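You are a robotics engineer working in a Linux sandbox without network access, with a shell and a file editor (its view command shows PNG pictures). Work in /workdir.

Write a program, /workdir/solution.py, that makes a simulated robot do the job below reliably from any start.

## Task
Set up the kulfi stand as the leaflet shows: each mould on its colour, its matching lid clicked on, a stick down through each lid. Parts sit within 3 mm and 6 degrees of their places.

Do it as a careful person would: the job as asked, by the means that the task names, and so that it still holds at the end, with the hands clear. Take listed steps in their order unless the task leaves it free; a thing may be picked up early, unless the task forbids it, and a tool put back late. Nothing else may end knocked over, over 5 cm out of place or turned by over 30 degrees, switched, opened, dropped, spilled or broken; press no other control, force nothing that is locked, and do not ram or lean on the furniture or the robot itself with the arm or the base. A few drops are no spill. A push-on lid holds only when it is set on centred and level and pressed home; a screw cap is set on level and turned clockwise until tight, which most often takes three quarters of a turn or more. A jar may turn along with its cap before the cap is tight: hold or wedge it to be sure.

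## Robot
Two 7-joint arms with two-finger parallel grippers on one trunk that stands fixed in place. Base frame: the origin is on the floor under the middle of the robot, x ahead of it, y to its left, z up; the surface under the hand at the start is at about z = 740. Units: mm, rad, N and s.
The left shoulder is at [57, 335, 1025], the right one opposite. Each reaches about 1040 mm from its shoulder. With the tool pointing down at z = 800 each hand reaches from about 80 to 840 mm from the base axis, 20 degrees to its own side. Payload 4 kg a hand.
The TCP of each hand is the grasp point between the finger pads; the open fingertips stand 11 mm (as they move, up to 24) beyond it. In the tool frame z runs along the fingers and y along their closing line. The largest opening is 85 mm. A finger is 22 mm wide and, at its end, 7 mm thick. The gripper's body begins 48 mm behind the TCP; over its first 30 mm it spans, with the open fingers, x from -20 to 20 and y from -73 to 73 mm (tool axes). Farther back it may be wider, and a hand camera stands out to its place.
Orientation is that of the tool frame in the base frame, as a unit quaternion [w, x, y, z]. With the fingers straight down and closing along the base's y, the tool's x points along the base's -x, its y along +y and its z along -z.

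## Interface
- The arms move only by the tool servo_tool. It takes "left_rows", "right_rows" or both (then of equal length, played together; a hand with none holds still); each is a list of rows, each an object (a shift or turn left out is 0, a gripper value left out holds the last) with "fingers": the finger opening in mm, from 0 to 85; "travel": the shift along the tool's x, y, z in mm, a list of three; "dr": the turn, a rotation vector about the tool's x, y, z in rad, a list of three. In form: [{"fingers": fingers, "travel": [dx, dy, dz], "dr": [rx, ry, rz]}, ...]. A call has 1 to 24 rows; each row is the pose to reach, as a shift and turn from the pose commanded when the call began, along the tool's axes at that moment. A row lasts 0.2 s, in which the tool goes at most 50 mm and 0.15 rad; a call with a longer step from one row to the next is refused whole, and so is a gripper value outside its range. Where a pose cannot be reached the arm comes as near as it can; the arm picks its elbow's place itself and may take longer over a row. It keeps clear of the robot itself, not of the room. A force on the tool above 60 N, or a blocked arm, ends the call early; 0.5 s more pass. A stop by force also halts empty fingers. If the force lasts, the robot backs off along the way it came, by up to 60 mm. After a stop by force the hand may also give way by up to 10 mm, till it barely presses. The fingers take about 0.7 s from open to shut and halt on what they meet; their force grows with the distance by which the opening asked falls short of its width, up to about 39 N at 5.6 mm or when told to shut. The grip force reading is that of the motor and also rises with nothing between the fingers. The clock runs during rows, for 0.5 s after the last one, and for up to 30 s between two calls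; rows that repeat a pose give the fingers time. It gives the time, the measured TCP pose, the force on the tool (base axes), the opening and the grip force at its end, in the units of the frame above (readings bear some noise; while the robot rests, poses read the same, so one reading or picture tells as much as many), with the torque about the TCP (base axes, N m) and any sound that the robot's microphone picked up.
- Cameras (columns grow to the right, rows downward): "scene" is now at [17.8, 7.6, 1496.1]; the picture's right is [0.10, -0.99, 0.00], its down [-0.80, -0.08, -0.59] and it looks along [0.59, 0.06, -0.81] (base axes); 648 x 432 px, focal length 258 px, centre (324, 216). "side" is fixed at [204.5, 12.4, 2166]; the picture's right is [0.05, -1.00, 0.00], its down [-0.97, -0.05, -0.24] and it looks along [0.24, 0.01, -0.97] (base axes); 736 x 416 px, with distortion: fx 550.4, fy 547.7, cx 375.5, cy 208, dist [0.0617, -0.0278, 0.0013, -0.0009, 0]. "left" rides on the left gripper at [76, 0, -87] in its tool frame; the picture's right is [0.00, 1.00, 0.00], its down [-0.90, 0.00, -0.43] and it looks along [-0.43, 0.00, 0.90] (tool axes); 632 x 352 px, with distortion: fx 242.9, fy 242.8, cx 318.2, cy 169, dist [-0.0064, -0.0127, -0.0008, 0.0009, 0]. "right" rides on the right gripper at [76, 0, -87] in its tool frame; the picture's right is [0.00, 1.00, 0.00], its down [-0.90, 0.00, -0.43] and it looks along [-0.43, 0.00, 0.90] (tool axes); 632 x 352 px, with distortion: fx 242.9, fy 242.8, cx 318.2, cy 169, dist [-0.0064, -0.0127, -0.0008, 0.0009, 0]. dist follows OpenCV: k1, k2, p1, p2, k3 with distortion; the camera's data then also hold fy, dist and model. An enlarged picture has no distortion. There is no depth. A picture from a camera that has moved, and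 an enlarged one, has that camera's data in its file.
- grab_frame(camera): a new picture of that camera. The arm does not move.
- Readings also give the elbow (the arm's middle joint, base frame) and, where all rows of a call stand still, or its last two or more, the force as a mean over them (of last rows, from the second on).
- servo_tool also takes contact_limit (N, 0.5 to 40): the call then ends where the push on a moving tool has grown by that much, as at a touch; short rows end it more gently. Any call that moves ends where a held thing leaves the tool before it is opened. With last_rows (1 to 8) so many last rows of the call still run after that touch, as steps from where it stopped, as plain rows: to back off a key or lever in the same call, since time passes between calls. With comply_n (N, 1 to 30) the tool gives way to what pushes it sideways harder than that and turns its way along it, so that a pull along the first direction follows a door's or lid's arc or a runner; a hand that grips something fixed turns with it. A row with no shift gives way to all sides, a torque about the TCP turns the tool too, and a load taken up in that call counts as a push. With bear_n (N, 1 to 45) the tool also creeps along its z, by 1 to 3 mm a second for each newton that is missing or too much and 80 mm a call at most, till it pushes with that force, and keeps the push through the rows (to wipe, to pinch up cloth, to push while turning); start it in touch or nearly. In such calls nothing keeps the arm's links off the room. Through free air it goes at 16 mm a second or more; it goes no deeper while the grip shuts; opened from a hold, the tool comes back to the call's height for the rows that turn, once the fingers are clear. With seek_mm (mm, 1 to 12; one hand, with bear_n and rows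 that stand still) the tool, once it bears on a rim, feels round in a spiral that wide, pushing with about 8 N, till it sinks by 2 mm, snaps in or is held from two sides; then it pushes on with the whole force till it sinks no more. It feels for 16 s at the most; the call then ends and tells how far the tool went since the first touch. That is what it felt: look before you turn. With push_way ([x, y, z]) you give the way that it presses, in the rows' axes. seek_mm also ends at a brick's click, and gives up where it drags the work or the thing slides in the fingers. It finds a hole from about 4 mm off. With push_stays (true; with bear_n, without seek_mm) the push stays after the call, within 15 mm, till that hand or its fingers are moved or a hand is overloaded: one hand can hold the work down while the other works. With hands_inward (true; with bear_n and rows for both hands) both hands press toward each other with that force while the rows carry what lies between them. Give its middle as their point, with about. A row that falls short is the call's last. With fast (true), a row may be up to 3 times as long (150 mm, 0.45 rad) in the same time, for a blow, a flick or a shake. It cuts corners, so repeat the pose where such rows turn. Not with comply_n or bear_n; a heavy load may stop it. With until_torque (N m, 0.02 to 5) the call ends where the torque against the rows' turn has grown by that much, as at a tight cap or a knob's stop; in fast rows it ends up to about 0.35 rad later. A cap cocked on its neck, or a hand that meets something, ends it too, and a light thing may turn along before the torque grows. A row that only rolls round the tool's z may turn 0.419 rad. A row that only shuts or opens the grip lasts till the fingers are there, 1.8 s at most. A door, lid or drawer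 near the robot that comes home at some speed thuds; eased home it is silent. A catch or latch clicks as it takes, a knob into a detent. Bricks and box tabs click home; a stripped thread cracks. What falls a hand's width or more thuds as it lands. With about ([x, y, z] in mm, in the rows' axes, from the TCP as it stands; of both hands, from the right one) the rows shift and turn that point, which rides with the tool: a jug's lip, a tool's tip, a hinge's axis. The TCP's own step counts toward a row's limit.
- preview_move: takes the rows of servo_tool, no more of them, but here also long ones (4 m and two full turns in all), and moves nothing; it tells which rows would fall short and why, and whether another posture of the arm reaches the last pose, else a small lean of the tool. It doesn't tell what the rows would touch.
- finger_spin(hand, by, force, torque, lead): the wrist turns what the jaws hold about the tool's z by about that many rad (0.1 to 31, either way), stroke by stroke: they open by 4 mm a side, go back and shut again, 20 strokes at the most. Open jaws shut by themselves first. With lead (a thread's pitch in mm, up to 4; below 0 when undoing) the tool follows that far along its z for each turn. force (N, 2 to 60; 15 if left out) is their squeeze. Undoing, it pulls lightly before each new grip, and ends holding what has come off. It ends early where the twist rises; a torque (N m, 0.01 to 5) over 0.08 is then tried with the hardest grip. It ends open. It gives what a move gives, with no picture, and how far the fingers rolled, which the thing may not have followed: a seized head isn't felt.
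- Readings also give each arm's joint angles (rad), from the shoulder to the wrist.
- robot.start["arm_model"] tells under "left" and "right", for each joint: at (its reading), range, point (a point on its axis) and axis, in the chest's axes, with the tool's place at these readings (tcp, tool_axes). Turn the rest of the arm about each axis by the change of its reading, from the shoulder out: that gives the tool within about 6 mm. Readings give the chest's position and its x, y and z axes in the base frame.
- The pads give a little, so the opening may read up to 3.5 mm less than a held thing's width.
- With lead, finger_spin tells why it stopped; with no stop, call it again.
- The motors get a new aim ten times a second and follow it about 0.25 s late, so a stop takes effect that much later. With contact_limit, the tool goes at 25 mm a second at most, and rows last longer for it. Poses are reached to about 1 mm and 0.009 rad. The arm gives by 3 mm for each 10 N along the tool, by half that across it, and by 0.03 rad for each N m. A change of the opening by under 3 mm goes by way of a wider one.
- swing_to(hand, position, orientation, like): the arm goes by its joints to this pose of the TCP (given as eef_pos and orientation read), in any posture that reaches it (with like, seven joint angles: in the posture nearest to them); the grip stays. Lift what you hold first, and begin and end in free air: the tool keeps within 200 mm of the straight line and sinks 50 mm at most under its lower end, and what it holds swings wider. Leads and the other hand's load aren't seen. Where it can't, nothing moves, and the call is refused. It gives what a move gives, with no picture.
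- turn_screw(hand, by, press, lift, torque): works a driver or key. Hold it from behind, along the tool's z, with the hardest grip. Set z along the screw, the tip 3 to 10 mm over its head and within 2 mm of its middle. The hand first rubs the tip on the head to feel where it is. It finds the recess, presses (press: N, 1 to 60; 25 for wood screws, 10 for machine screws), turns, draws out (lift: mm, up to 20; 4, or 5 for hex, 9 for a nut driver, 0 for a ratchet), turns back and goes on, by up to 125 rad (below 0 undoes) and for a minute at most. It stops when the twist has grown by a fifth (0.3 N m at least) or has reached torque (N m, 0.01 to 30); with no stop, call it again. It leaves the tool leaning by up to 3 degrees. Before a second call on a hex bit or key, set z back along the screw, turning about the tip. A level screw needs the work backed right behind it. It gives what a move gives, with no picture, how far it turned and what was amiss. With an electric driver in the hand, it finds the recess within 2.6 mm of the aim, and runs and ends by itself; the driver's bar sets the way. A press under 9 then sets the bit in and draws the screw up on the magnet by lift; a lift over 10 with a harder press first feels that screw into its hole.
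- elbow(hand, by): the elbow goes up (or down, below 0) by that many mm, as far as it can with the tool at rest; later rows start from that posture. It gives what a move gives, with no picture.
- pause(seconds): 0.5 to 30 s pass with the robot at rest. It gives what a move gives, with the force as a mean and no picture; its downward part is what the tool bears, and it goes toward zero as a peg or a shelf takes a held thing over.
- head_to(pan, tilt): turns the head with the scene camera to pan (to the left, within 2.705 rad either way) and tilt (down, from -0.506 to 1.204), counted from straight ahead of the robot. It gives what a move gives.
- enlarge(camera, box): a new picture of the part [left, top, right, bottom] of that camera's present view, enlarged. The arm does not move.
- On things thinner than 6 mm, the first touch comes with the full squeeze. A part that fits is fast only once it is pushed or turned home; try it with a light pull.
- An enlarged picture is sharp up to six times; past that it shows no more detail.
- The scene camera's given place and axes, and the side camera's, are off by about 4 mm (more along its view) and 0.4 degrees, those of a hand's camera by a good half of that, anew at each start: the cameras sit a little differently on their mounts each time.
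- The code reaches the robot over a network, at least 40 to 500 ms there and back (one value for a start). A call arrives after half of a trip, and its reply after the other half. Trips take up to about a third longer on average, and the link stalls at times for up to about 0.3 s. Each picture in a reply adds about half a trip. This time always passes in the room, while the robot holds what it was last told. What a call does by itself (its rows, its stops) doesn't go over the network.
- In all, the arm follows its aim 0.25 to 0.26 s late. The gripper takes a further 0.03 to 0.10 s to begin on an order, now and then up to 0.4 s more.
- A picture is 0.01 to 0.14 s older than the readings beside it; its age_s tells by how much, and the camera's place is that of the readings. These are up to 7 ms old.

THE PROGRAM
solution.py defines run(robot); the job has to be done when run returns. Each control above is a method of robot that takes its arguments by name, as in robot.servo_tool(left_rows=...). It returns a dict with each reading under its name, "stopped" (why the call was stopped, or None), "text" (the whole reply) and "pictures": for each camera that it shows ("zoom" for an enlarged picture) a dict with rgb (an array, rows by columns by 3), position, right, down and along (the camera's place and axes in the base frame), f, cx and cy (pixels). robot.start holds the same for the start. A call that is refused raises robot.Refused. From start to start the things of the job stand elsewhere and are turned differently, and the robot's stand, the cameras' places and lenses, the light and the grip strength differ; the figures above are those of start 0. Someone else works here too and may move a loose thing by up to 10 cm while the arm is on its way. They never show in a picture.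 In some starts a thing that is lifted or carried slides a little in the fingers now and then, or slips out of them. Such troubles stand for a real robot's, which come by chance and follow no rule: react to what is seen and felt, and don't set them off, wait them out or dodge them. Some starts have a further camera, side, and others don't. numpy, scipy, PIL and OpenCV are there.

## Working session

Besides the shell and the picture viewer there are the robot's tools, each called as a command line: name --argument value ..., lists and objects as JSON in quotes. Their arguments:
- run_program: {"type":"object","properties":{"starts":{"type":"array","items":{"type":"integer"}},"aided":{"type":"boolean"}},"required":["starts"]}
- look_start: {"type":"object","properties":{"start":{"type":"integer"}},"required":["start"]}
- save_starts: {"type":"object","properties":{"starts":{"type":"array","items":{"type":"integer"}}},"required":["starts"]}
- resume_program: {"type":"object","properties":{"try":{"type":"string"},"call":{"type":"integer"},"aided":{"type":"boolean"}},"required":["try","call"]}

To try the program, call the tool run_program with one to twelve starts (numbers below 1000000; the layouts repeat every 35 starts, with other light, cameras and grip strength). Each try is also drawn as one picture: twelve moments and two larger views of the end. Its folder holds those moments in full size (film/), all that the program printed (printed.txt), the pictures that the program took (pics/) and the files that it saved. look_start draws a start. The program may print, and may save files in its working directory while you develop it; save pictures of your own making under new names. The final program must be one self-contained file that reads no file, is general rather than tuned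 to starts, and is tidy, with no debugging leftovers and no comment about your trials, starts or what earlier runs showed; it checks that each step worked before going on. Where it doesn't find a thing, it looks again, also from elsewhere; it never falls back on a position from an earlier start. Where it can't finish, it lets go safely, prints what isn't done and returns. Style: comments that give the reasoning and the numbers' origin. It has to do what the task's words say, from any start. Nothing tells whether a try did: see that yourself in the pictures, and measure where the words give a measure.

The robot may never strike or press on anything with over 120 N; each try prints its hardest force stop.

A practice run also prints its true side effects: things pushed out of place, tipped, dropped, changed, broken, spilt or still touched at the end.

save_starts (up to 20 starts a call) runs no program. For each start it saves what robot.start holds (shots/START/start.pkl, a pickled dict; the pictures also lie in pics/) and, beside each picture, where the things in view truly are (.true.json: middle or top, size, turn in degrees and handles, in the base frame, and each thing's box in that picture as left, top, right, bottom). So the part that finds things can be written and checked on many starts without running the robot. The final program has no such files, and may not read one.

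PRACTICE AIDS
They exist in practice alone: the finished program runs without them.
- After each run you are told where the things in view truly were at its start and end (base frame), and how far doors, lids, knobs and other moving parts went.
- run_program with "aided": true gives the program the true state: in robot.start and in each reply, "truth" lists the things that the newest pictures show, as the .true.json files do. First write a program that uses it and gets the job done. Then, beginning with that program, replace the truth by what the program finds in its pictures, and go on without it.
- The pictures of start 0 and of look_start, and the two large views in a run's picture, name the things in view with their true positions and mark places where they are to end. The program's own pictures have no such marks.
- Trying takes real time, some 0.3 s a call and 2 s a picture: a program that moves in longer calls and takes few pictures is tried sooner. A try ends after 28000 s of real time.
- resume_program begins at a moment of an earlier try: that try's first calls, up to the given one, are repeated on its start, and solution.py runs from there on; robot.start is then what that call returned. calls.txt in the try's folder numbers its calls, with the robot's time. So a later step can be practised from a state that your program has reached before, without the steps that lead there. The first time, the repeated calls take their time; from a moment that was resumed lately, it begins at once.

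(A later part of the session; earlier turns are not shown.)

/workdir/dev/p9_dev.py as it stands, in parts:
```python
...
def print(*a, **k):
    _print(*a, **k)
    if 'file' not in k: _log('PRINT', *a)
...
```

run_program --starts '[700,701,702,703,704,705,712,713,714,715,716,717]'

```text
start 700: the program ran to its end; ended at 688 s after 494 calls; force stops 0; side effects: none; picture: runs/030_start700/film.png
truly, at the start (base frame, mm): kulfi stand middle [451.0, 3.0, 775.0], turned 174.0 degrees; white mould holder middle [624.0, 367.0, 754.0], turned 12.0 degrees; orange kulfi mould middle [713.0, 51.0, 782.0], turned 173.0 degrees; bamboo stick middle [532.0, 249.0, 817.0], turned -78.0 degrees; green kulfi mould middle [645.0, -367.0, 782.0], turned 161.0 degrees; bamboo stick middle [606.0, 265.0, 817.0], turned -78.0 degrees; pink kulfi mould middle [490.0, -129.0, 782.0], turned -41.0 degrees; bamboo stick middle [681.0, 280.0, 817.0], turned -78.0 degrees; blue kulfi mould middle [580.0, -166.0, 792.0], turned 9.0 degrees; bamboo stick middle [755.0, 296.0, 817.0], turned -78.0 degrees; orange mould lid middle [823.0, -264.0, 750.0], turned -80.0 degrees; green mould lid middle [441.0, -207.0, 759.0], turned -118.0 degrees; pink mould lid middle [708.0, -262.0, 760.0], turned 71.0 degrees; blue mould lid middle [420.0, -294.0, 750.0], turned 46.0 degrees; kulfi parts board middle [607.0, -250.0, 749.0], turned -83.0 degrees; kulfi parts board middle [633.0, 323.0, 759.0], turned -78.0 degrees
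truly, at the end (base frame, mm): kulfi stand middle [451.0, 3.0, 775.0], turned 174.0 degrees; white mould holder middle [452.0, 3.0, 801.0], turned -6.0 degrees; orange kulfi mould middle [544.0, -7.0, 793.0], turned 171.0 degrees; bamboo stick middle [543.0, -6.0, 822.0], turned -88.0 degrees; green kulfi mould middle [482.0, 0.0, 793.0], turned 156.0 degrees; bamboo stick middle [482.0, 1.0, 822.0], turned -82.0 degrees; pink kulfi mould middle [420.0, 8.0, 793.0], turned -44.0 degrees; bamboo stick middle [419.0, 8.0, 822.0], turned -76.0 degrees; blue kulfi mould middle [359.0, 14.0, 793.0], turned 12.0 degrees; bamboo stick middle [358.0, 14.0, 822.0], turned -75.0 degrees; orange mould lid middle [544.0, -7.0, 838.0], turned -80.0 degrees; green mould lid middle [482.0, 0.0, 838.0], turned -127.0 degrees; pink mould lid middle [420.0, 8.0, 838.0], turned 73.0 degrees; blue mould lid middle [359.0, 14.0, 838.0], turned 43.0 degrees
The kulfi stand is set up.

start 701: the program ran to its end; ended at 679 s after 485 calls; force stops 0; side effects: none; picture: runs/030_start701/film.png
truly, at the start (base frame, mm): kulfi stand middle [575.0, 0.0, 775.0], turned -90.0 degrees; white mould holder middle [605.0, 323.0, 754.0], turned 15.0 degrees; orange kulfi mould middle [471.0, -94.0, 782.0], turned 48.0 degrees; bamboo stick middle [519.0, 201.0, 817.0], turned -75.0 degrees; green kulfi mould middle [432.0, -321.0, 782.0], turned -48.0 degrees; bamboo stick middle [592.0, 220.0, 817.0], turned -75.0 degrees; pink kulfi mould middle [669.0, 81.0, 782.0], turned 6.0 degrees; bamboo stick middle [666.0, 239.0, 817.0], turned -76.0 degrees; blue kulfi mould middle [708.0, -82.0, 783.0], turned -107.0 degrees; bamboo stick middle [739.0, 258.0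, 817.0], turned -75.0 degrees; orange mould lid middle [555.0, -418.0, 750.0], turned 121.0 degrees; green mould lid middle [727.0, -272.0, 760.0], turned -19.0 degrees; pink mould lid middle [815.0, -331.0, 750.0], turned 35.0 degrees; blue mould lid middle [654.0, -348.0, 760.0], turned 16.0 degrees; kulfi parts board middle [616.0, 280.0, 759.0], turned -75.0 degrees; kulfi parts board middle [615.0, -270.0, 749.0], turned -78.0 degrees
truly, at the end (base frame, mm): kulfi stand middle [575.0, 0.0, 775.0], turned -90.0 degrees; white mould holder middle [575.0, -1.0, 801.0], turned 90.0 degrees; orange kulfi mould middle [574.0, 92.0, 793.0], turned 0.0 degrees; bamboo stick middle [573.0, 92.0, 822.0], turned -132.0 degrees; green kulfi mould middle [575.0, 32.0, 793.0], turned -53.0 degrees; bamboo stick middle [574.0, 32.0, 822.0], turned -78.0 degrees; pink kulfi mould middle [575.0, -31.0, 793.0], turned 50.0 degrees; bamboo stick middle [575.0, -32.0, 822.0], turned -124.0 degrees; blue kulfi mould middle [575.0, -94.0, 793.0], turned -67.0 degrees; bamboo stick middle [575.0, -94.0, 822.0], turned -140.0 degrees; orange mould lid middle [574.0, 92.0, 838.0], turned 126.0 degrees; green mould lid middle [575.0, 32.0, 838.0], turned -24.0 degrees; pink mould lid middle [575.0, -31.0, 838.0], turned 108.0 degrees; blue mould lid middle [575.0, -94.0, 838.0], turned 66.0 degrees
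The kulfi stand is set up.

start 702: the program ran to its end; ended at 692 s after 459 calls; force stops 0; side effects: none; picture: runs/030_start702/film.png
truly, at the start (base frame, mm): kulfi stand middle [452.0, 26.0, 775.0], turned -20.0 degrees; white mould holder middle [600.0, 316.0, 754.0], turned 15.0 degrees; orange kulfi mould middle [395.0, -368.0, 782.0], turned 63.0 degrees; bamboo stick middle [514.0, 193.0, 817.0], turned -75.0 degrees; green kulfi mould middle [396.0, -285.0, 782.0], turned -37.0 degrees; bamboo stick middle [587.0, 212.0, 817.0], turned -75.0 degrees; pink kulfi mould middle [661.0, -385.0, 782.0], turned 88.0 degrees; bamboo stick middle [661.0, 231.0, 817.0], turned -75.0 degrees; blue kulfi mould middle [673.0, -97.0, 783.0], turned 27.0 degrees; bamboo stick middle [734.0, 250.0, 817.0], turned -75.0 degrees; orange mould lid middle [402.0, -137.0, 750.0], turned -77.0 degrees; green mould lid middle [543.0, -167.0, 756.0], turned 60.0 degrees; pink mould lid middle [819.0, -300.0, 750.0], turned -99.0 degrees; blue mould lid middle [498.0, -434.0, 750.0], turned -2.0 degrees; kulfi parts board middle [594.0, -273.0, 749.0], turned -82.0 degrees; kulfi parts board middle [611.0, 272.0, 759.0], turned -75.0 degrees
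truly, at the end (base frame, mm): kulfi stand middle [452.0, 26.0, 775.0], turned -20.0 degrees; white mould holder middle [452.0, 25.0, 801.0], turned -20.0 degrees; orange kulfi mould middle [365.0, 59.0, 793.0], turned 50.0 degrees; bamboo stick middle [366.0, 59.0, 822.0], turned -58.0 degrees; green kulfi mould middle [424.0, 37.0, 794.0], turned -27.0 degrees; bamboo stick middle [425.0, 37.0, 823.0], turned -79.0 degrees; pink kulfi mould middle [481.0, 15.0, 793.0], turned 84.0 degrees; bamboo stick middle [480.0, 16.0, 822.0], turned -79.0 degrees; blue kulfi mould middle [540.0, -6.0, 793.0], turned -5.0 degrees; bamboo stick middle [541.0, -7.0, 823.0], turned -82.0 degrees; orange mould lid middle [365.0, 59.0, 838.0], turned -81.0 degrees; green mould lid middle [424.0, 37.0, 838.0], turned 93.0 degrees; pink mould lid middle [481.0, 15.0, 838.0], turned -104.0 degrees; blue mould lid middle [540.0, -6.0, 838.0], turned -3.0 degrees
The kulfi stand is set up.

start 703: the program ran to its end; ended at 657 s after 469 calls; force stops 0; side effects: none; picture: runs/030_start703/film.png
truly, at the start (base frame, mm): kulfi stand middle [575.0, 50.0, 775.0], turned -90.0 degrees; white mould holder middle [603.0, 368.0, 754.0], turned 13.0 degrees; orange kulfi mould middle [523.0, -182.0, 792.0], turned 168.0 degrees; bamboo stick middle [513.0, 249.0, 817.0], turned -77.0 degrees; green kulfi mould middle [431.0, -48.0, 782.0], turned 152.0 degrees; bamboo stick middle [587.0, 266.0, 817.0], turned -77.0 degrees; pink kulfi mould middle [672.0, 64.0, 782.0], turned 76.0 degrees; bamboo stick middle [661.0, 282.0, 817.0], turned -77.0 degrees; blue kulfi mould middle [581.0, -384.0, 782.0], turned -46.0 degrees; bamboo stick middle [735.0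, 299.0, 817.0], turned -77.0 degrees; orange mould lid middle [777.0, -242.0, 758.0], turned 58.0 degrees; green mould lid middle [653.0, -101.0, 755.0], turned 90.0 degrees; pink mould lid middle [487.0, -336.0, 760.0], turned 141.0 degrees; blue mould lid middle [714.0, -334.0, 750.0], turned -29.0 degrees; kulfi parts board middle [613.0, 325.0, 759.0], turned -77.0 degrees; kulfi parts board middle [603.0, -239.0, 749.0], turned -72.0 degrees
truly, at the end (base frame, mm): kulfi stand middle [575.0, 50.0, 775.0], turned -90.0 degrees; white mould holder middle [575.0, 50.0, 801.0], turned 90.0 degrees; orange kulfi mould middle [575.0, 143.0, 793.0], turned 139.0 degrees; bamboo stick middle [575.0, 144.0, 822.0], turned -82.0 degrees; green kulfi mould middle [574.0, 80.0, 793.0], turned 147.0 degrees; bamboo stick middle [574.0, 80.0, 822.0], turned -139.0 degrees; pink kulfi mould middle [574.0, 19.0, 793.0], turned 17.0 degrees; bamboo stick middle [575.0, 18.0, 822.0], turned -75.0 degrees; blue kulfi mould middle [574.0, -44.0, 793.0], turned -50.0 degrees; bamboo stick middle [574.0, -44.0, 822.0], turned -56.0 degrees; orange mould lid middle [575.0, 143.0, 838.0], turned 100.0 degrees; green mould lid middle [574.0, 80.0, 838.0], turned 13.0 degrees; pink mould lid middle [574.0, 19.0, 838.0], turned 180.0 degrees; blue mould lid middle [574.0, -44.0, 838.0], turned -30.0 degrees
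The kulfi stand is set up.

start 704: the program ran to its end; ended at 604 s after 433 calls; force stops 0; side effects: none; picture: runs/030_start704/film.png
truly, at the start (base frame, mm): kulfi stand middle [575.0, 50.0, 775.0], turned -90.0 degrees; white mould holder middle [605.0, 376.0, 754.0], turned 14.0 degrees; orange kulfi mould middle [669.0, 58.0, 782.0], turned -142.0 degrees; bamboo stick middle [518.0, 254.0, 817.0], turned -76.0 degrees; green kulfi mould middle [405.0, -40.0, 782.0], turned -107.0 degrees; bamboo stick middle [591.0, 273.0, 817.0], turned -76.0 degrees; pink kulfi mould middle [536.0, -190.0, 792.0], turned 125.0 degrees; bamboo stick middle [665.0, 291.0, 817.0], turned -76.0 degrees; blue kulfi mould middle [411.0, -202.0, 757.0], turned 105.0 degrees; bamboo stick middle [739.0, 310.0, 817.0], turned -76.0 degrees; orange mould lid middle [568.0, -294.0, 760.0], turned -159.0 degrees; green mould lid middle [726.0, -385.0, 750.0], turned -138.0 degrees; pink mould lid middle [478.0, -338.0, 760.0], turned 29.0 degrees; blue mould lid middle [683.0, -50.0, 750.0], turned 3.0 degrees; kulfi parts board middle [616.0, 333.0, 759.0], turned -76.0 degrees; kulfi parts board middle [618.0, -255.0, 749.0], turned -82.0 degrees
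truly, at the end (base frame, mm): kulfi stand middle [484.0, 22.0, 775.0], turned -90.0 degrees; white mould holder middle [484.0, 22.0, 801.0], turned 90.0 degrees; orange kulfi mould middle [484.0, 113.0, 793.0], turned 159.0 degrees; bamboo stick middle [483.0, 114.0, 822.0], turned -78.0 degrees; green kulfi mould middle [484.0, 53.0, 793.0], turned -104.0 degrees; bamboo stick middle [484.0, 53.0, 822.0], turned -140.0 degrees; pink kulfi mould middle [483.0, -9.0, 793.0], turned 154.0 degrees; bamboo stick middle [484.0, -9.0, 822.0], turned -73.0 degrees; blue kulfi mould middle [484.0, -72.0, 793.0], turned 22.0 degrees; bamboo stick middle [484.0, -71.0, 822.0], turned -142.0 degrees; orange mould lid middle [484.0, 113.0, 838.0], turned -167.0 degrees; green mould lid middle [484.0, 53.0, 838.0], turned -165.0 degrees; pink mould lid middle [483.0, -9.0, 838.0], turned 85.0 degrees; blue mould lid middle [484.0, -72.0, 838.0], turned 5.0 degrees
The right camera does not see the stand where it was.
The kulfi stand is set up.

start 705: the program ran to its end; ended at 759 s after 494 calls; force stops 0; side effects: none; picture: runs/030_start705/film.png
truly, at the start (base frame, mm): kulfi stand middle [542.0, 100.0, 775.0], turned 4.0 degrees; white mould holder middle [699.0, 364.0, 754.0], turned 13.0 degrees; orange kulfi mould middle [508.0, -187.0, 782.0], turned -35.0 degrees; bamboo stick middle [610.0, 244.0, 817.0], turned -77.0 degrees; green kulfi mould middle [626.0, -271.0, 792.0], turned 60.0 degrees; bamboo stick middle [684.0, 261.0, 817.0], turned -77.0 degrees; pink kulfi mould middle [727.0, -340.0, 782.0], turned 31.0 degrees; bamboo stick middle [758.0, 278.0, 817.0], turned -77.0 degrees; blue kulfi mould middle [710.0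, -219.0, 792.0], turned 8.0 degrees; bamboo stick middle [832.0, 296.0, 817.0], turned -77.0 degrees; orange mould lid middle [636.0, -344.0, 758.0], turned 64.0 degrees; green mould lid middle [869.0, -265.0, 760.0], turned 97.0 degrees; pink mould lid middle [656.0, -44.0, 750.0], turned 80.0 degrees; blue mould lid middle [550.0, -335.0, 756.0], turned 5.0 degrees; kulfi parts board middle [709.0, 320.0, 759.0], turned -77.0 degrees; kulfi parts board middle [708.0, -232.0, 749.0], turned -81.0 degrees
truly, at the end (base frame, mm): kulfi stand middle [542.0, 100.0, 775.0], turned 4.0 degrees; white mould holder middle [541.0, 100.0, 801.0], turned 4.0 degrees; orange kulfi mould middle [449.0, 94.0, 793.0], turned -32.0 degrees; bamboo stick middle [449.0, 95.0, 822.0], turned -80.0 degrees; green kulfi mould middle [510.0, 98.0, 793.0], turned 58.0 degrees; bamboo stick middle [510.0, 99.0, 822.0], turned -80.0 degrees; pink kulfi mould middle [574.0, 103.0, 794.0], turned 36.0 degrees; bamboo stick middle [574.0, 103.0, 823.0], turned -76.0 degrees; blue kulfi mould middle [634.0, 107.0, 793.0], turned 78.0 degrees; bamboo stick middle [633.0, 107.0, 822.0], turned -157.0 degrees; orange mould lid middle [449.0, 94.0, 838.0], turned 119.0 degrees; green mould lid middle [510.0, 98.0, 838.0], turned 97.0 degrees; pink mould lid middle [573.0, 103.0, 838.0], turned 86.0 degrees; blue mould lid middle [634.0, 107.0, 838.0], turned -139.0 degrees
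The kulfi stand is set up.

start 712: the program ran to its end; ended at 678 s after 473 calls; force stops 0; side effects: none; picture: runs/030_start712/film.png
truly, at the start (base frame, mm): kulfi stand middle [587.0, 84.0, 775.0], turned -172.0 degrees; white mould holder middle [620.0, 373.0, 754.0], turned 12.0 degrees; orange kulfi mould middle [686.0, -69.0, 782.0], turned -18.0 degrees; bamboo stick middle [529.0, 255.0, 817.0], turned -78.0 degrees; green kulfi mould middle [544.0, -37.0, 782.0], turned -16.0 degrees; bamboo stick middle [603.0, 270.0, 817.0], turned -78.0 degrees; pink kulfi mould middle [427.0, -37.0, 783.0], turned 164.0 degrees; bamboo stick middle [677.0, 285.0, 817.0], turned -78.0 degrees; blue kulfi mould middle [387.0, -321.0, 783.0], turned 150.0 degrees; bamboo stick middle [752.0, 301.0, 817.0], turned -78.0 degrees; orange mould lid middle [392.0, -171.0, 750.0], turned 135.0 degrees; green mould lid middle [654.0, -380.0, 750.0], turned -13.0 degrees; pink mould lid middle [485.0, -379.0, 750.0], turned 109.0 degrees; blue mould lid middle [507.0, -140.0, 750.0], turned 85.0 degrees; kulfi parts board middle [581.0, -252.0, 749.0], turned -86.0 degrees; kulfi parts board middle [629.0, 329.0, 759.0], turned -78.0 degrees
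truly, at the end (base frame, mm): kulfi stand middle [587.0, 84.0, 775.0], turned -172.0 degrees; white mould holder middle [586.0, 85.0, 801.0], turned 8.0 degrees; orange kulfi mould middle [678.0, 97.0, 793.0], turned -16.0 degrees; bamboo stick middle [678.0, 97.0, 823.0], turned -78.0 degrees; green kulfi mould middle [616.0, 88.0, 793.0], turned -14.0 degrees; bamboo stick middle [616.0, 88.0, 822.0], turned -79.0 degrees; pink kulfi mould middle [554.0, 80.0, 793.0], turned 167.0 degrees; bamboo stick middle [555.0, 80.0, 822.0], turned -77.0 degrees; blue kulfi mould middle [495.0, 72.0, 793.0], turned 163.0 degrees; bamboo stick middle [494.0, 73.0, 822.0], turned -75.0 degrees; orange mould lid middle [678.0, 97.0, 838.0], turned 136.0 degrees; green mould lid middle [616.0, 88.0, 838.0], turned 63.0 degrees; pink mould lid middle [554.0, 80.0, 838.0], turned 169.0 degrees; blue mould lid middle [495.0, 72.0, 838.0], turned 37.0 degrees
The holder has been moved.
The kulfi stand is set up.

start 713: the program ran to its end; ended at 897 s after 485 calls; force stops 0; side effects: none; picture: runs/030_start713/film.png
truly, at the start (base frame, mm): kulfi stand middle [625.0, 100.0, 775.0], turned -90.0 degrees; white mould holder middle [664.0, 419.0, 754.0], turned 11.0 degrees; orange kulfi mould middle [576.0, -349.0, 782.0], turned -107.0 degrees; bamboo stick middle [571.0, 302.0, 817.0], turned -79.0 degrees; green kulfi mould middle [456.0, -33.0, 782.0], turned 17.0 degrees; bamboo stick middle [645.0, 316.0, 817.0], turned -79.0 degrees; pink kulfi mould middle [487.0, -112.0, 757.0], turned -156.0 degrees; bamboo stick middle [720.0, 331.0, 817.0], turned -79.0 degrees; blue kulfi mould middle [757.0, 67.0, 782.0], turned -157.0 degrees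; bamboo stick middle [794.0, 345.0, 817.0], turned -79.0 degrees; orange mould lid middle [732.0, -90.0, 760.0], turned -56.0 degrees; green mould lid middle [815.0, -218.0, 760.0], turned 140.0 degrees; pink mould lid middle [729.0, -331.0, 750.0], turned -83.0 degrees; blue mould lid middle [504.0, -240.0, 758.0], turned -22.0 degrees; kulfi parts board middle [673.0, 375.0, 759.0], turned -79.0 degrees; kulfi parts board middle [663.0, -201.0, 749.0], turned -74.0 degrees
truly, at the end (base frame, mm): kulfi stand middle [573.0, 58.0, 775.0], turned -89.0 degrees; white mould holder middle [573.0, 58.0, 801.0], turned -89.0 degrees; orange kulfi mould middle [571.0, 151.0, 793.0], turned -4.0 degrees; bamboo stick middle [571.0, 150.0, 822.0], turned -83.0 degrees; green kulfi mould middle [573.0, 90.0, 793.0], turned 11.0 degrees; bamboo stick middle [572.0, 91.0, 823.0], turned -149.0 degrees; pink kulfi mould middle [573.0, 27.0, 793.0], turned -106.0 degrees; bamboo stick middle [573.0, 28.0, 822.0], turned -26.0 degrees; blue kulfi mould middle [576.0, -34.0, 793.0], turned 158.0 degrees; bamboo stick middle [575.0, -34.0, 822.0], turned -41.0 degrees; orange mould lid middle [571.0, 151.0, 838.0], turned 102.0 degrees; green mould lid middle [573.0, 90.0, 838.0], turned -156.0 degrees; pink mould lid middle [573.0, 27.0, 838.0], turned -98.0 degrees; blue mould lid middle [576.0, -34.0, 838.0], turned 45.0 degrees
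The right camera does not see the stand where it was.
The kulfi stand is set up.

start 714: the program ran to its end; ended at 624 s after 416 calls; force stops 0; side effects: none; picture: runs/030_start714/film.png
truly, at the start (base frame, mm): kulfi stand middle [491.0, -10.0, 775.0], turned -34.0 degrees; white mould holder middle [662.0, 321.0, 754.0], turned 14.0 degrees; orange kulfi mould middle [466.0, -340.0, 782.0], turned 150.0 degrees; bamboo stick middle [574.0, 200.0, 817.0], turned -76.0 degrees; green kulfi mould middle [555.0, -438.0, 782.0], turned -76.0 degrees; bamboo stick middle [648.0, 218.0, 817.0], turned -76.0 degrees; pink kulfi mould middle [731.0, -67.0, 782.0], turned 98.0 degrees; bamboo stick middle [722.0, 236.0, 817.0], turned -76.0 degrees; blue kulfi mould middle [707.0, -431.0, 783.0], turned 161.0 degrees; bamboo stick middle [795.0, 253.0, 817.0], turned -76.0 degrees; orange mould lid middle [626.0, -342.0, 760.0], turned -85.0 degrees; green mould lid middle [828.0, -398.0, 750.0], turned 126.0 degrees; pink mould lid middle [464.0, -232.0, 750.0], turned 149.0 degrees; blue mould lid middle [737.0, -285.0, 760.0], turned -57.0 degrees; kulfi parts board middle [672.0, 277.0, 759.0], turned -76.0 degrees; kulfi parts board middle [660.0, -294.0, 749.0], turned -85.0 degrees
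truly, at the end (base frame, mm): kulfi stand middle [491.0, -10.0, 775.0], turned -34.0 degrees; white mould holder middle [490.0, -10.0, 801.0], turned -34.0 degrees; orange kulfi mould middle [413.0, 43.0, 793.0], turned 156.0 degrees; bamboo stick middle [413.0, 43.0, 823.0], turned -84.0 degrees; green kulfi mould middle [465.0, 7.0, 793.0], turned -69.0 degrees; bamboo stick middle [465.0, 8.0, 823.0], turned -83.0 degrees; pink kulfi mould middle [516.0, -27.0, 793.0], turned 103.0 degrees; bamboo stick middle [516.0, -27.0, 823.0], turned -92.0 degrees; blue kulfi mould middle [567.0, -61.0, 793.0], turned 164.0 degrees; bamboo stick middle [567.0, -61.0, 822.0], turned -90.0 degrees; orange mould lid middle [413.0, 43.0, 838.0], turned -80.0 degrees; green mould lid middle [465.0, 7.0, 838.0], turned 124.0 degrees; pink mould lid middle [516.0, -27.0, 838.0], turned 156.0 degrees; blue mould lid middle [567.0, -61.0, 838.0], turned -36.0 degrees; cooker leaflet middle [370.0, 989.0, 1213.0], turned 0.0 degrees
The kulfi stand is set up.

start 715: the program ran to its end; ended at 794 s after 539 calls; force stops 0; side effects: none; picture: runs/030_start715/film.png
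truly, at the start (base frame, mm): kulfi stand middle [553.0, 39.0, 775.0], turned 12.0 degrees; white mould holder middle [630.0, 317.0, 754.0], turned 9.0 degrees; orange kulfi mould middle [835.0, -289.0, 782.0], turned -130.0 degrees; bamboo stick middle [534.0, 203.0, 817.0], turned -81.0 degrees; green kulfi mould middle [474.0, -212.0, 792.0], turned -30.0 degrees; bamboo stick middle [608.0, 215.0, 817.0], turned -81.0 degrees; pink kulfi mould middle [441.0, -106.0, 783.0], turned 132.0 degrees; bamboo stick middle [684.0, 228.0, 817.0], turned -81.0 degrees; blue kulfi mould middle [405.0, -245.0, 783.0], turned -90.0 degrees; bamboo stick middle [758.0, 240.0, 817.0], turned -81.0 degrees; orange mould lid middle [699.0, -85.0, 750.0], turned -43.0 degrees; green mould lid middle [676.0, -378.0, 750.0], turned -57.0 degrees; pink mould lid middle [571.0, -405.0, 750.0], turned 30.0 degrees; blue mould lid middle [514.0, -124.0, 750.0], turned -172.0 degrees; kulfi parts board middle [637.0, 273.0, 759.0], turned -81.0 degrees; kulfi parts board middle [615.0, -270.0, 749.0], turned -78.0 degrees
truly, at the end (base frame, mm): kulfi stand middle [553.0, 39.0, 775.0], turned 12.0 degrees; white mould holder middle [552.0, 39.0, 801.0], turned 12.0 degrees; orange kulfi mould middle [462.0, 20.0, 793.0], turned -161.0 degrees; bamboo stick middle [463.0, 21.0, 822.0], turned -78.0 degrees; green kulfi mould middle [522.0, 32.0, 793.0], turned -28.0 degrees; bamboo stick middle [522.0, 31.0, 822.0], turned -78.0 degrees; pink kulfi mould middle [583.0, 46.0, 793.0], turned 139.0 degrees; bamboo stick middle [582.0, 47.0, 822.0], turned -79.0 degrees; blue kulfi mould middle [643.0, 57.0, 793.0], turned -60.0 degrees; bamboo stick middle [643.0, 58.0, 822.0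], turned -80.0 degrees; orange mould lid middle [462.0, 20.0, 838.0], turned -39.0 degrees; green mould lid middle [522.0, 32.0, 838.0], turned 13.0 degrees; pink mould lid middle [583.0, 46.0, 838.0], turned 89.0 degrees; blue mould lid middle [643.0, 57.0, 838.0], turned -168.0 degrees
The kulfi stand is set up.

start 716: the program ran to its end; ended at 752 s after 478 calls; force stops 0; side effects: none; picture: runs/030_start716/film.png
truly, at the start (base frame, mm): kulfi stand middle [575.0, 150.0, 775.0], turned -90.0 degrees; white mould holder middle [605.0, 476.0, 754.0], turned 12.0 degrees; orange kulfi mould middle [437.0, 134.0, 782.0], turned -73.0 degrees; bamboo stick middle [514.0, 357.0, 817.0], turned -78.0 degrees; green kulfi mould middle [707.0, 91.0, 782.0], turned -24.0 degrees; bamboo stick middle [588.0, 373.0, 817.0], turned -78.0 degrees; pink kulfi mould middle [445.0, -20.0, 757.0], turned -169.0 degrees; bamboo stick middle [663.0, 389.0, 817.0], turned -78.0 degrees; blue kulfi mould middle [707.0, 25.0, 782.0], turned 88.0 degrees; bamboo stick middle [737.0, 405.0, 817.0], turned -78.0 degrees; orange mould lid middle [645.0, -126.0, 760.0], turned 64.0 degrees; green mould lid middle [779.0, -192.0, 756.0], turned -105.0 degrees; pink mould lid middle [831.0, -109.0, 750.0], turned -11.0 degrees; blue mould lid middle [553.0, -265.0, 750.0], turned 174.0 degrees; kulfi parts board middle [615.0, -120.0, 749.0], turned -78.0 degrees; kulfi parts board middle [615.0, 432.0, 759.0], turned -78.0 degrees
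truly, at the end (base frame, mm): kulfi stand middle [575.0, 150.0, 775.0], turned -90.0 degrees; white mould holder middle [574.0, 150.0, 801.0], turned 90.0 degrees; orange kulfi mould middle [574.0, 244.0, 793.0], turned -73.0 degrees; bamboo stick middle [574.0, 244.0, 822.0], turned -69.0 degrees; green kulfi mould middle [575.0, 180.0, 793.0], turned -33.0 degrees; bamboo stick middle [574.0, 180.0, 823.0], turned -144.0 degrees; pink kulfi mould middle [574.0, 119.0, 793.0], turned 97.0 degrees; bamboo stick middle [574.0, 118.0, 822.0], turned -78.0 degrees; blue kulfi mould middle [575.0, 57.0, 793.0], turned 48.0 degrees; bamboo stick middle [575.0, 58.0, 822.0], turned -44.0 degrees; orange mould lid middle [574.0, 244.0, 838.0], turned 51.0 degrees; green mould lid middle [575.0, 180.0, 838.0], turned -31.0 degrees; pink mould lid middle [574.0, 119.0, 838.0], turned 1.0 degrees; blue mould lid middle [575.0, 57.0, 838.0], turned 175.0 degrees; kulfi parts board middle [614.0, 437.0, 759.0], turned -78.0 degrees
The kulfi stand is set up.

start 717: the program ran to its end; ended at 614 s after 421 calls; force stops 0; side effects: none; picture: runs/030_start717/film.png
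truly, at the start (base frame, mm): kulfi stand middle [625.0, 0.0, 775.0], turned -90.0 degrees; white mould holder middle [665.0, 323.0, 754.0], turned 11.0 degrees; orange kulfi mould middle [591.0, -433.0, 782.0], turned 107.0 degrees; bamboo stick middle [573.0, 205.0, 817.0], turned -79.0 degrees; green kulfi mould middle [537.0, 14.0, 782.0], turned -98.0 degrees; bamboo stick middle [647.0, 220.0, 817.0], turned -79.0 degrees; pink kulfi mould middle [711.0, -268.0, 792.0], turned -71.0 degrees; bamboo stick middle [722.0, 235.0, 817.0], turned -79.0 degrees; blue kulfi mould middle [452.0, -71.0, 783.0], turned -52.0 degrees; bamboo stick middle [796.0, 250.0, 817.0], turned -79.0 degrees; orange mould lid middle [492.0, -351.0, 750.0], turned -180.0 degrees; green mould lid middle [874.0, -257.0, 750.0], turned 65.0 degrees; pink mould lid middle [445.0, -147.0, 750.0], turned 107.0 degrees; blue mould lid middle [679.0, -373.0, 757.0], turned -19.0 degrees; kulfi parts board middle [674.0, 279.0, 759.0], turned -79.0 degrees; kulfi parts board middle [665.0, -270.0, 749.0], turned -78.0 degrees
truly, at the end (base frame, mm): kulfi stand middle [625.0, 0.0, 775.0], turned -90.0 degrees; white mould holder middle [624.0, 0.0, 801.0], turned -90.0 degrees; orange kulfi mould middle [624.0, 93.0, 793.0], turned -170.0 degrees; bamboo stick middle [623.0, 93.0, 823.0], turned -80.0 degrees; green kulfi mould middle [625.0, 31.0, 793.0], turned -93.0 degrees; bamboo stick middle [625.0, 31.0, 822.0], turned -141.0 degrees; pink kulfi mould middle [625.0, -30.0, 793.0], turned -112.0 degrees; bamboo stick middle [624.0, -30.0, 822.0], turned -73.0 degrees; blue kulfi mould middle [624.0, -92.0, 793.0], turned -49.0 degrees; bamboo stick middle [624.0, -93.0, 822.0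], turned -90.0 degrees; orange mould lid middle [624.0, 93.0, 838.0], turned 94.0 degrees; green mould lid middle [625.0, 31.0, 838.0], turned 111.0 degrees; pink mould lid middle [625.0, -30.0, 838.0], turned 77.0 degrees; blue mould lid middle [624.0, -92.0, 838.0], turned -43.0 degrees
The kulfi stand is set up.
```

```bash
cd /workdir/dev && cat > err_final2.py <<'EOF'
import numpy as np
D={
76:((395,121,2),(395,121,2),[(303,119),(364,120),(426,122),(488,124)],[(302,118),(364,120),(426,123),(488,124)]),
77:((581,-30,-12),(580,-29,-12),[(489,-10),(550,-22),(610,-35),(671,-50)],[(490,-9),(550,-22),(610,-34),(671,-50)]),
78:((490,90,172),(490,90,-9),[(581,76),(521,86),(458,95),(399,103)],[(580,77),(521,86),(457,95),(399,103)]),
79:((575,-50,-90),(575,-50,-90),[(575,43),(573,-19),(574,-82),(574,-143)],[(575,43),(573,-18),(573,-82),(574,-144)]),
80:((575,150,-90),(574,150,90),[(573,243),(574,181),(575,119),(574,58)],[(574,243),(573,181),(575,118),(575,58)]),
81:((485,-21,174),(485,-21,-6),[(577,-32),(515,-25),(454,-17),(392,-12)],[(577,-31),(516,-25),(454,-17),(391,-12)]),
88:((567,20,0),(566,20,0),[(472,20),(535,19),(597,21),(660,20)],[(473,20),(534,19),(598,21),(660,20)]),
89:((575,0,-90),(574,0,-90),[(574,94),(573,31),(573,-31),(574,-94)],[(573,94),(573,30),(574,-31),(575,-94)]),
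700:((451,3,174),(452,3,-6),[(544,-7),(482,0),(420,8),(359,14)],[(543,-6),(482,1),(419,8),(358,14)]),
701:((575,0,-90),(575,-1,90),[(574,92),(575,32),(575,-31),(575,-94)],[(573,92),(574,32),(575,-32),(575,-94)]),
702:((452,26,-20),(452,25,-20),[(365,59),(424,37),(481,15),(540,-6)],[(366,59),(425,37),(480,16),(541,-7)]),
703:((575,50,-90),(575,50,90),[(575,143),(574,80),(574,19),(574,-44)],[(575,144),(574,80),(575,18),(574,-44)]),
704:((484,22,-90),(484,22,90),[(484,113),(484,53),(483,-9),(484,-72)],[(483,114),(484,53),(484,-9),(484,-71)]),
705:((542,100,4),(541,100,4),[(449,94),(510,98),(574,103),(634,107)],[(449,95),(510,99),(574,103),(633,107)]),
712:((587,84,-172),(586,85,8),[(678,97),(616,88),(554,80),(495,72)],[(678,97),(616,88),(555,80),(494,73)]),
713:((573,58,-89),(573,58,-89),[(571,151),(573,90),(573,27),(576,-34)],[(571,150),(572,91),(573,28),(575,-34)]),
714:((491,-10,-34),(490,-10,-34),[(413,43),(465,7),(516,-27),(567,-61)],[(413,43),(465,8),(516,-27),(567,-61)]),
715:((553,39,12),(552,39,12),[(462,20),(522,32),(583,46),(643,57)],[(463,21),(522,31),(582,47),(643,58)]),
716:((575,150,-90),(574,150,90),[(574,244),(575,180),(574,119),(575,57)],[(574,244),(574,180),(574,118),(575,58)]),
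717:((625,0,-90),(624,0,-90),[(624,93),(625,31),(625,-30),(624,-92)],[(623,93),(625,31),(624,-30),(624,-93)]),
}
for k,(s,h,m,st) in D.items():
    a=np.radians(s[2]); seats=np.array(s[:2])+np.outer([-93,-31,31,93],[np.cos(a),np.sin(a)])
    e=lambda p:np.linalg.norm(np.array(p)-seats,axis=1).max()
    print(k,"holder %.1f mm %d deg"%(np.hypot(h[0]-s[0],h[1]-s[1]),(h[2]-s[2]+90)%180-90),"moulds %.1f sticks %.1f"%(e(m),e(st)))
EOF
python3 err_final2.py; cd /workdir; for d in runs/026_* runs/027_* runs/028_* runs/030_*; do n=$(grep -c -E "left the tool|slipped out" $d/printed.txt); [ $n -gt 0 ] && echo $d $n; done; cmp solution.py runs/030_start717/solution.py && echo same
```

```text
76 holder 0.0 mm 0 deg moulds 1.6 sticks 0.9
77 holder 1.4 mm 0 deg moulds 2.0 sticks 2.8
78 holder 0.0 mm -1 deg moulds 1.5 sticks 2.4
79 holder 0.0 mm 0 deg moulds 2.0 sticks 2.2
80 holder 1.0 mm 0 deg moulds 2.0 sticks 2.0
81 holder 0.0 mm 0 deg moulds 1.4 sticks 1.7
88 holder 1.0 mm 0 deg moulds 2.0 sticks 2.2
89 holder 1.0 mm 0 deg moulds 2.0 sticks 2.2
700 holder 1.0 mm 0 deg moulds 1.8 sticks 2.1
701 holder 1.0 mm 0 deg moulds 1.4 sticks 2.2
702 holder 1.0 mm 0 deg moulds 1.3 sticks 2.2
703 holder 0.0 mm 0 deg moulds 1.4 sticks 1.4
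704 holder 0.0 mm 0 deg moulds 2.0 sticks 1.4
705 holder 1.0 mm 0 deg moulds 1.4 sticks 1.8
712 holder 1.4 mm 0 deg moulds 2.3 sticks 2.1
713 holder 0.0 mm 0 deg moulds 1.7 sticks 2.1
714 holder 1.0 mm 0 deg moulds 1.5 sticks 1.5
715 holder 1.0 mm 0 deg moulds 1.6 sticks 2.0
716 holder 1.0 mm 0 deg moulds 1.4 sticks 1.4
717 holder 1.0 mm 0 deg moulds 1.4 sticks 2.0
runs/026_start78 1
runs/026_start79 2
runs/026_start80 2
runs/027_start22 1
runs/027_start26 1
runs/027_start27 1
runs/028_start33 5
runs/028_start34 1
same
```

View /workdir/runs/030_start716/film.png

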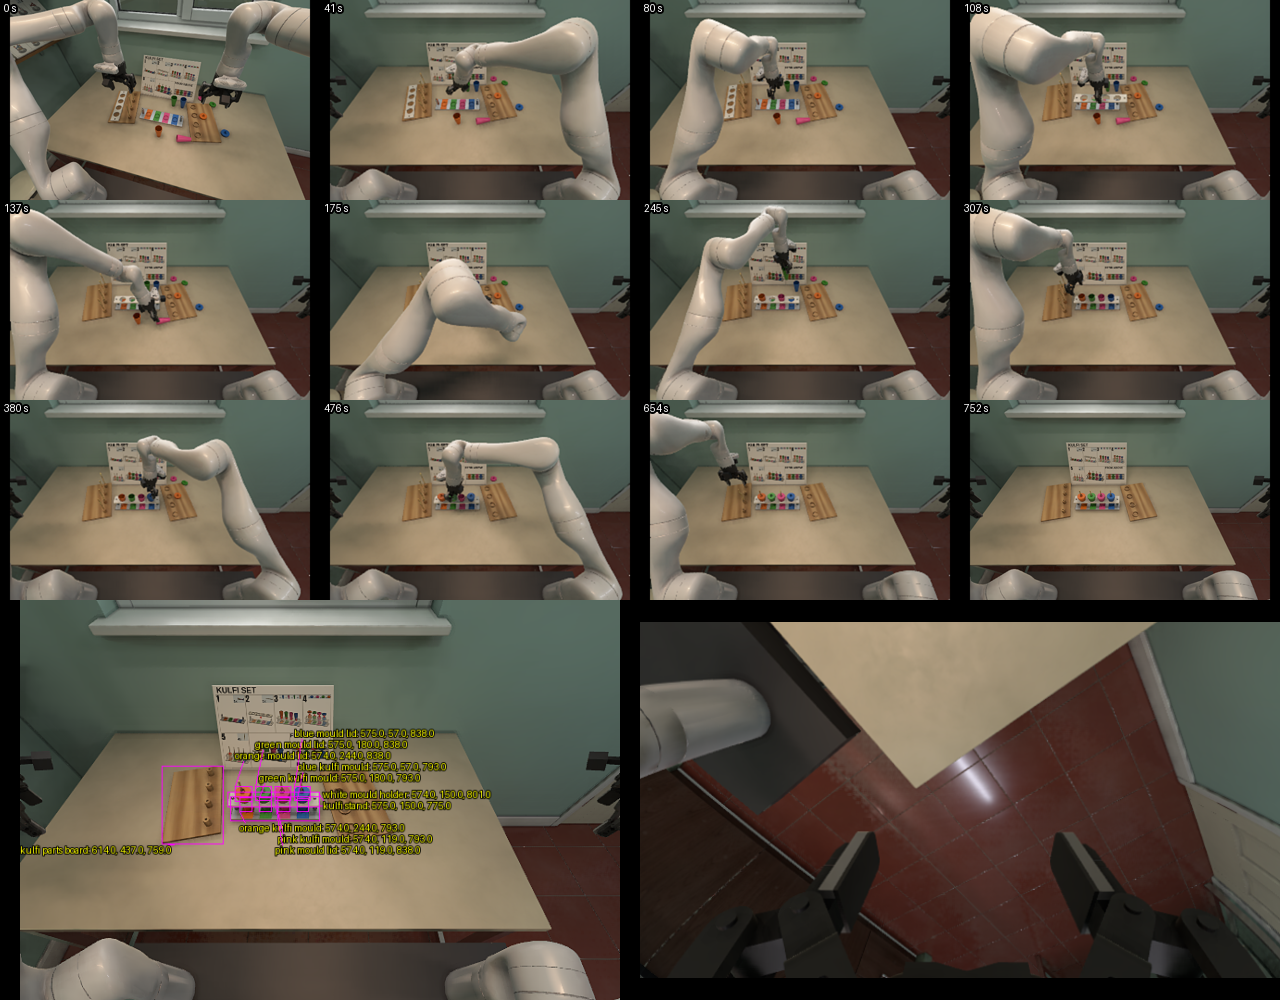

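```bash
cd /workdir/runs/030_start716 && ls film && ls pics | grep png | tr '\n' ' ' && python3 - <<'EOF'
import cv2,glob,numpy as np
fs=sorted(glob.glob('film/*'))
ims=[]
for f in fs:
    im=cv2.imread(f)
    if im is None: continue
    print(f,im.shape)
    h,w=im.shape[:2]
    c=cv2.resize(im[int(.33*h):int(.68*h),int(.2*w):int(.46*w)],(320,290),interpolation=cv2.INTER_CUBIC)
    cv2.putText(c,f[5:],(3,14),0,.45,(0,255,255),1); ims.append(c)
ims=ims[:12]
while len(ims)%4: ims.append(np.zeros_like(ims[0]))
cv2.imwrite('/tmp/b.png',np.vstack([np.hstack(ims[i:i+4]) for i in range(0,len(ims),4)]))
EOF
```

```text
00_0s.png
01_41s.png
02_80s.png
03_108s.png
04_137s.png
05_175s.png
06_245s.png
07_307s.png
08_380s.png
09_476s.png
10_654s.png
11_752s.png
000_left.png 000_right.png 000_scene.png 000_side.png 005_scene.png 006_zoom.png 007_zoom.png 008_zoom.png 011_zoom.png 014_zoom.png 019_zoom.png 024_zoom.png 028_zoom.png 035_zoom.png 038_zoom.png 043_zoom.png 047_zoom.png 050_zoom.png 054_left.png 055_zoom.png 059_zoom.png 070_zoom.png 071_zoom.png 081_zoom.png 085_left.png 086_zoom.png 091_zoom.png 103_zoom.png 104_zoom.png 115_zoom.png 123_left.png 124_zoom.png 127_zoom.png 137_zoom.png 138_zoom.png 147_zoom.png 150_zoom.png 154_zoom.png 158_left.png 159_zoom.png 162_zoom.png 172_zoom.png 173_zoom.png 184_zoom.png 187_left.png 188_zoom.png 192_zoom.png 201_zoom.png 202_zoom.png 211_zoom.png 214_left.png 215_zoom.png 218_zoom.png 228_zoom.png 233_right.png 234_zoom.png 239_zoom.png 253_zoom.png 254_zoom.png 271_zoom.png 279_left.png 280_zoom.png 283_zoom.png 292_zoom.png 293_zoom.png 312_zoom.png 318_right.png 319_zoom.png 323_zoom.png 334_zoom.png 335_zoom.png 355_zoom.png 360_right.png 361_zoom.png 364_zoom.png 375_zoom.png 376_zoom.png 395_zoom.png 401_left.png 402_zoom.png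 406_zoom.png 417_zoom.png 418_zoom.png 419_zoom.png 430_zoom.png 432_left.png 433_zoom.png 436_zoom.png 446_zoom.png 447_zoom.png 448_zoom.png 458_zoom.png 461_left.png 462_zoom.png 465_zoom.png 475_zoom.png 476_zoom.png 477_zoom.png 490_zoom.png 492_left.png 493_zoom.png 496_zoom.png 505_zoom.png 506_zoom.png 507_zoom.png 517_zoom.png 519_zoom.png 522_zoom.png film/00_0s.png (400, 640, 3)
film/01_41s.png (400, 640, 3)
film/02_80s.png (400, 640, 3)
film/03_108s.png (400, 640, 3)
film/04_137s.png (400, 640, 3)
film/05_175s.png (400, 640, 3)
film/06_245s.png (400, 640, 3)
film/07_307s.png (400, 640, 3)
film/08_380s.png (400, 640, 3)
film/09_476s.png (400, 640, 3)
film/10_654s.png (400, 640, 3)
film/11_752s.png (400, 640, 3)
```

View /tmp/b.png

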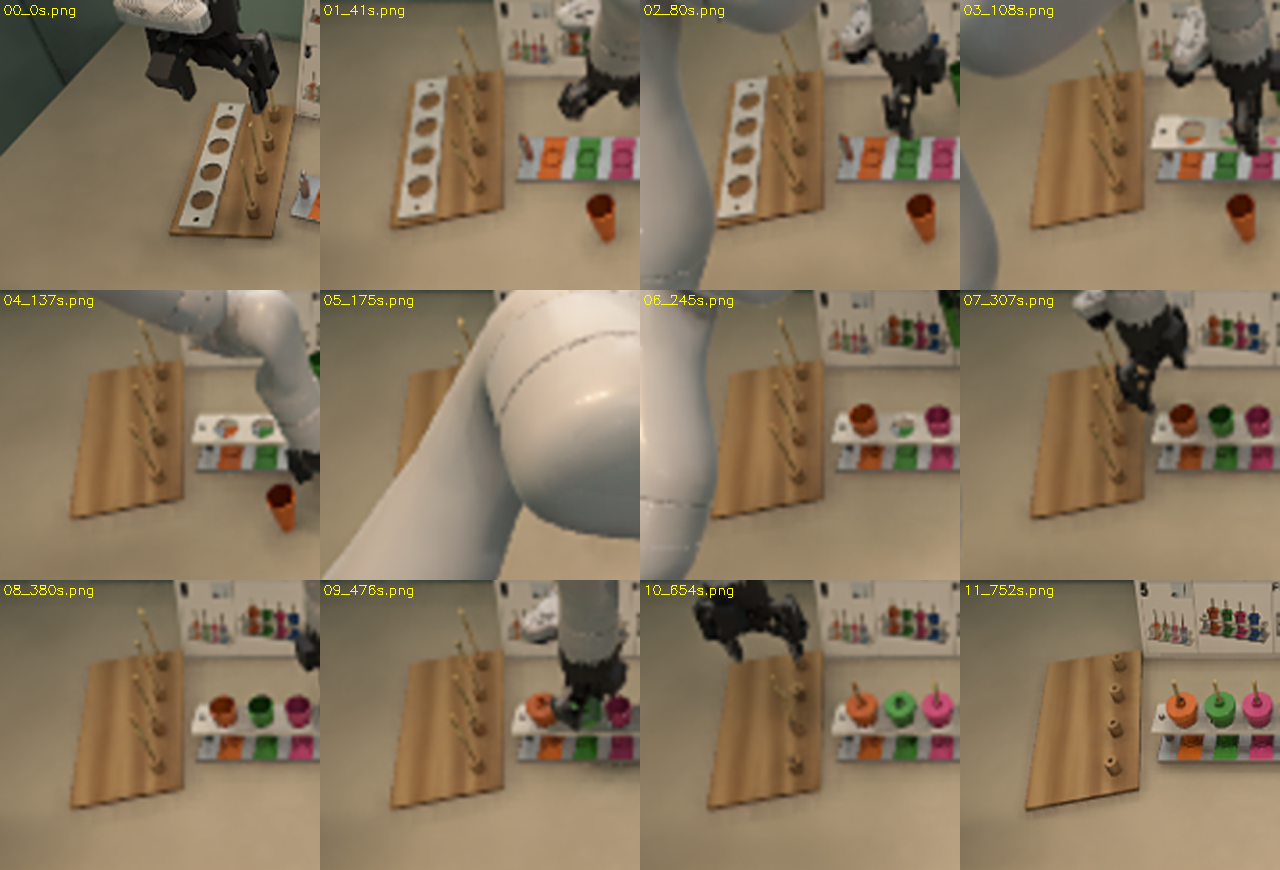

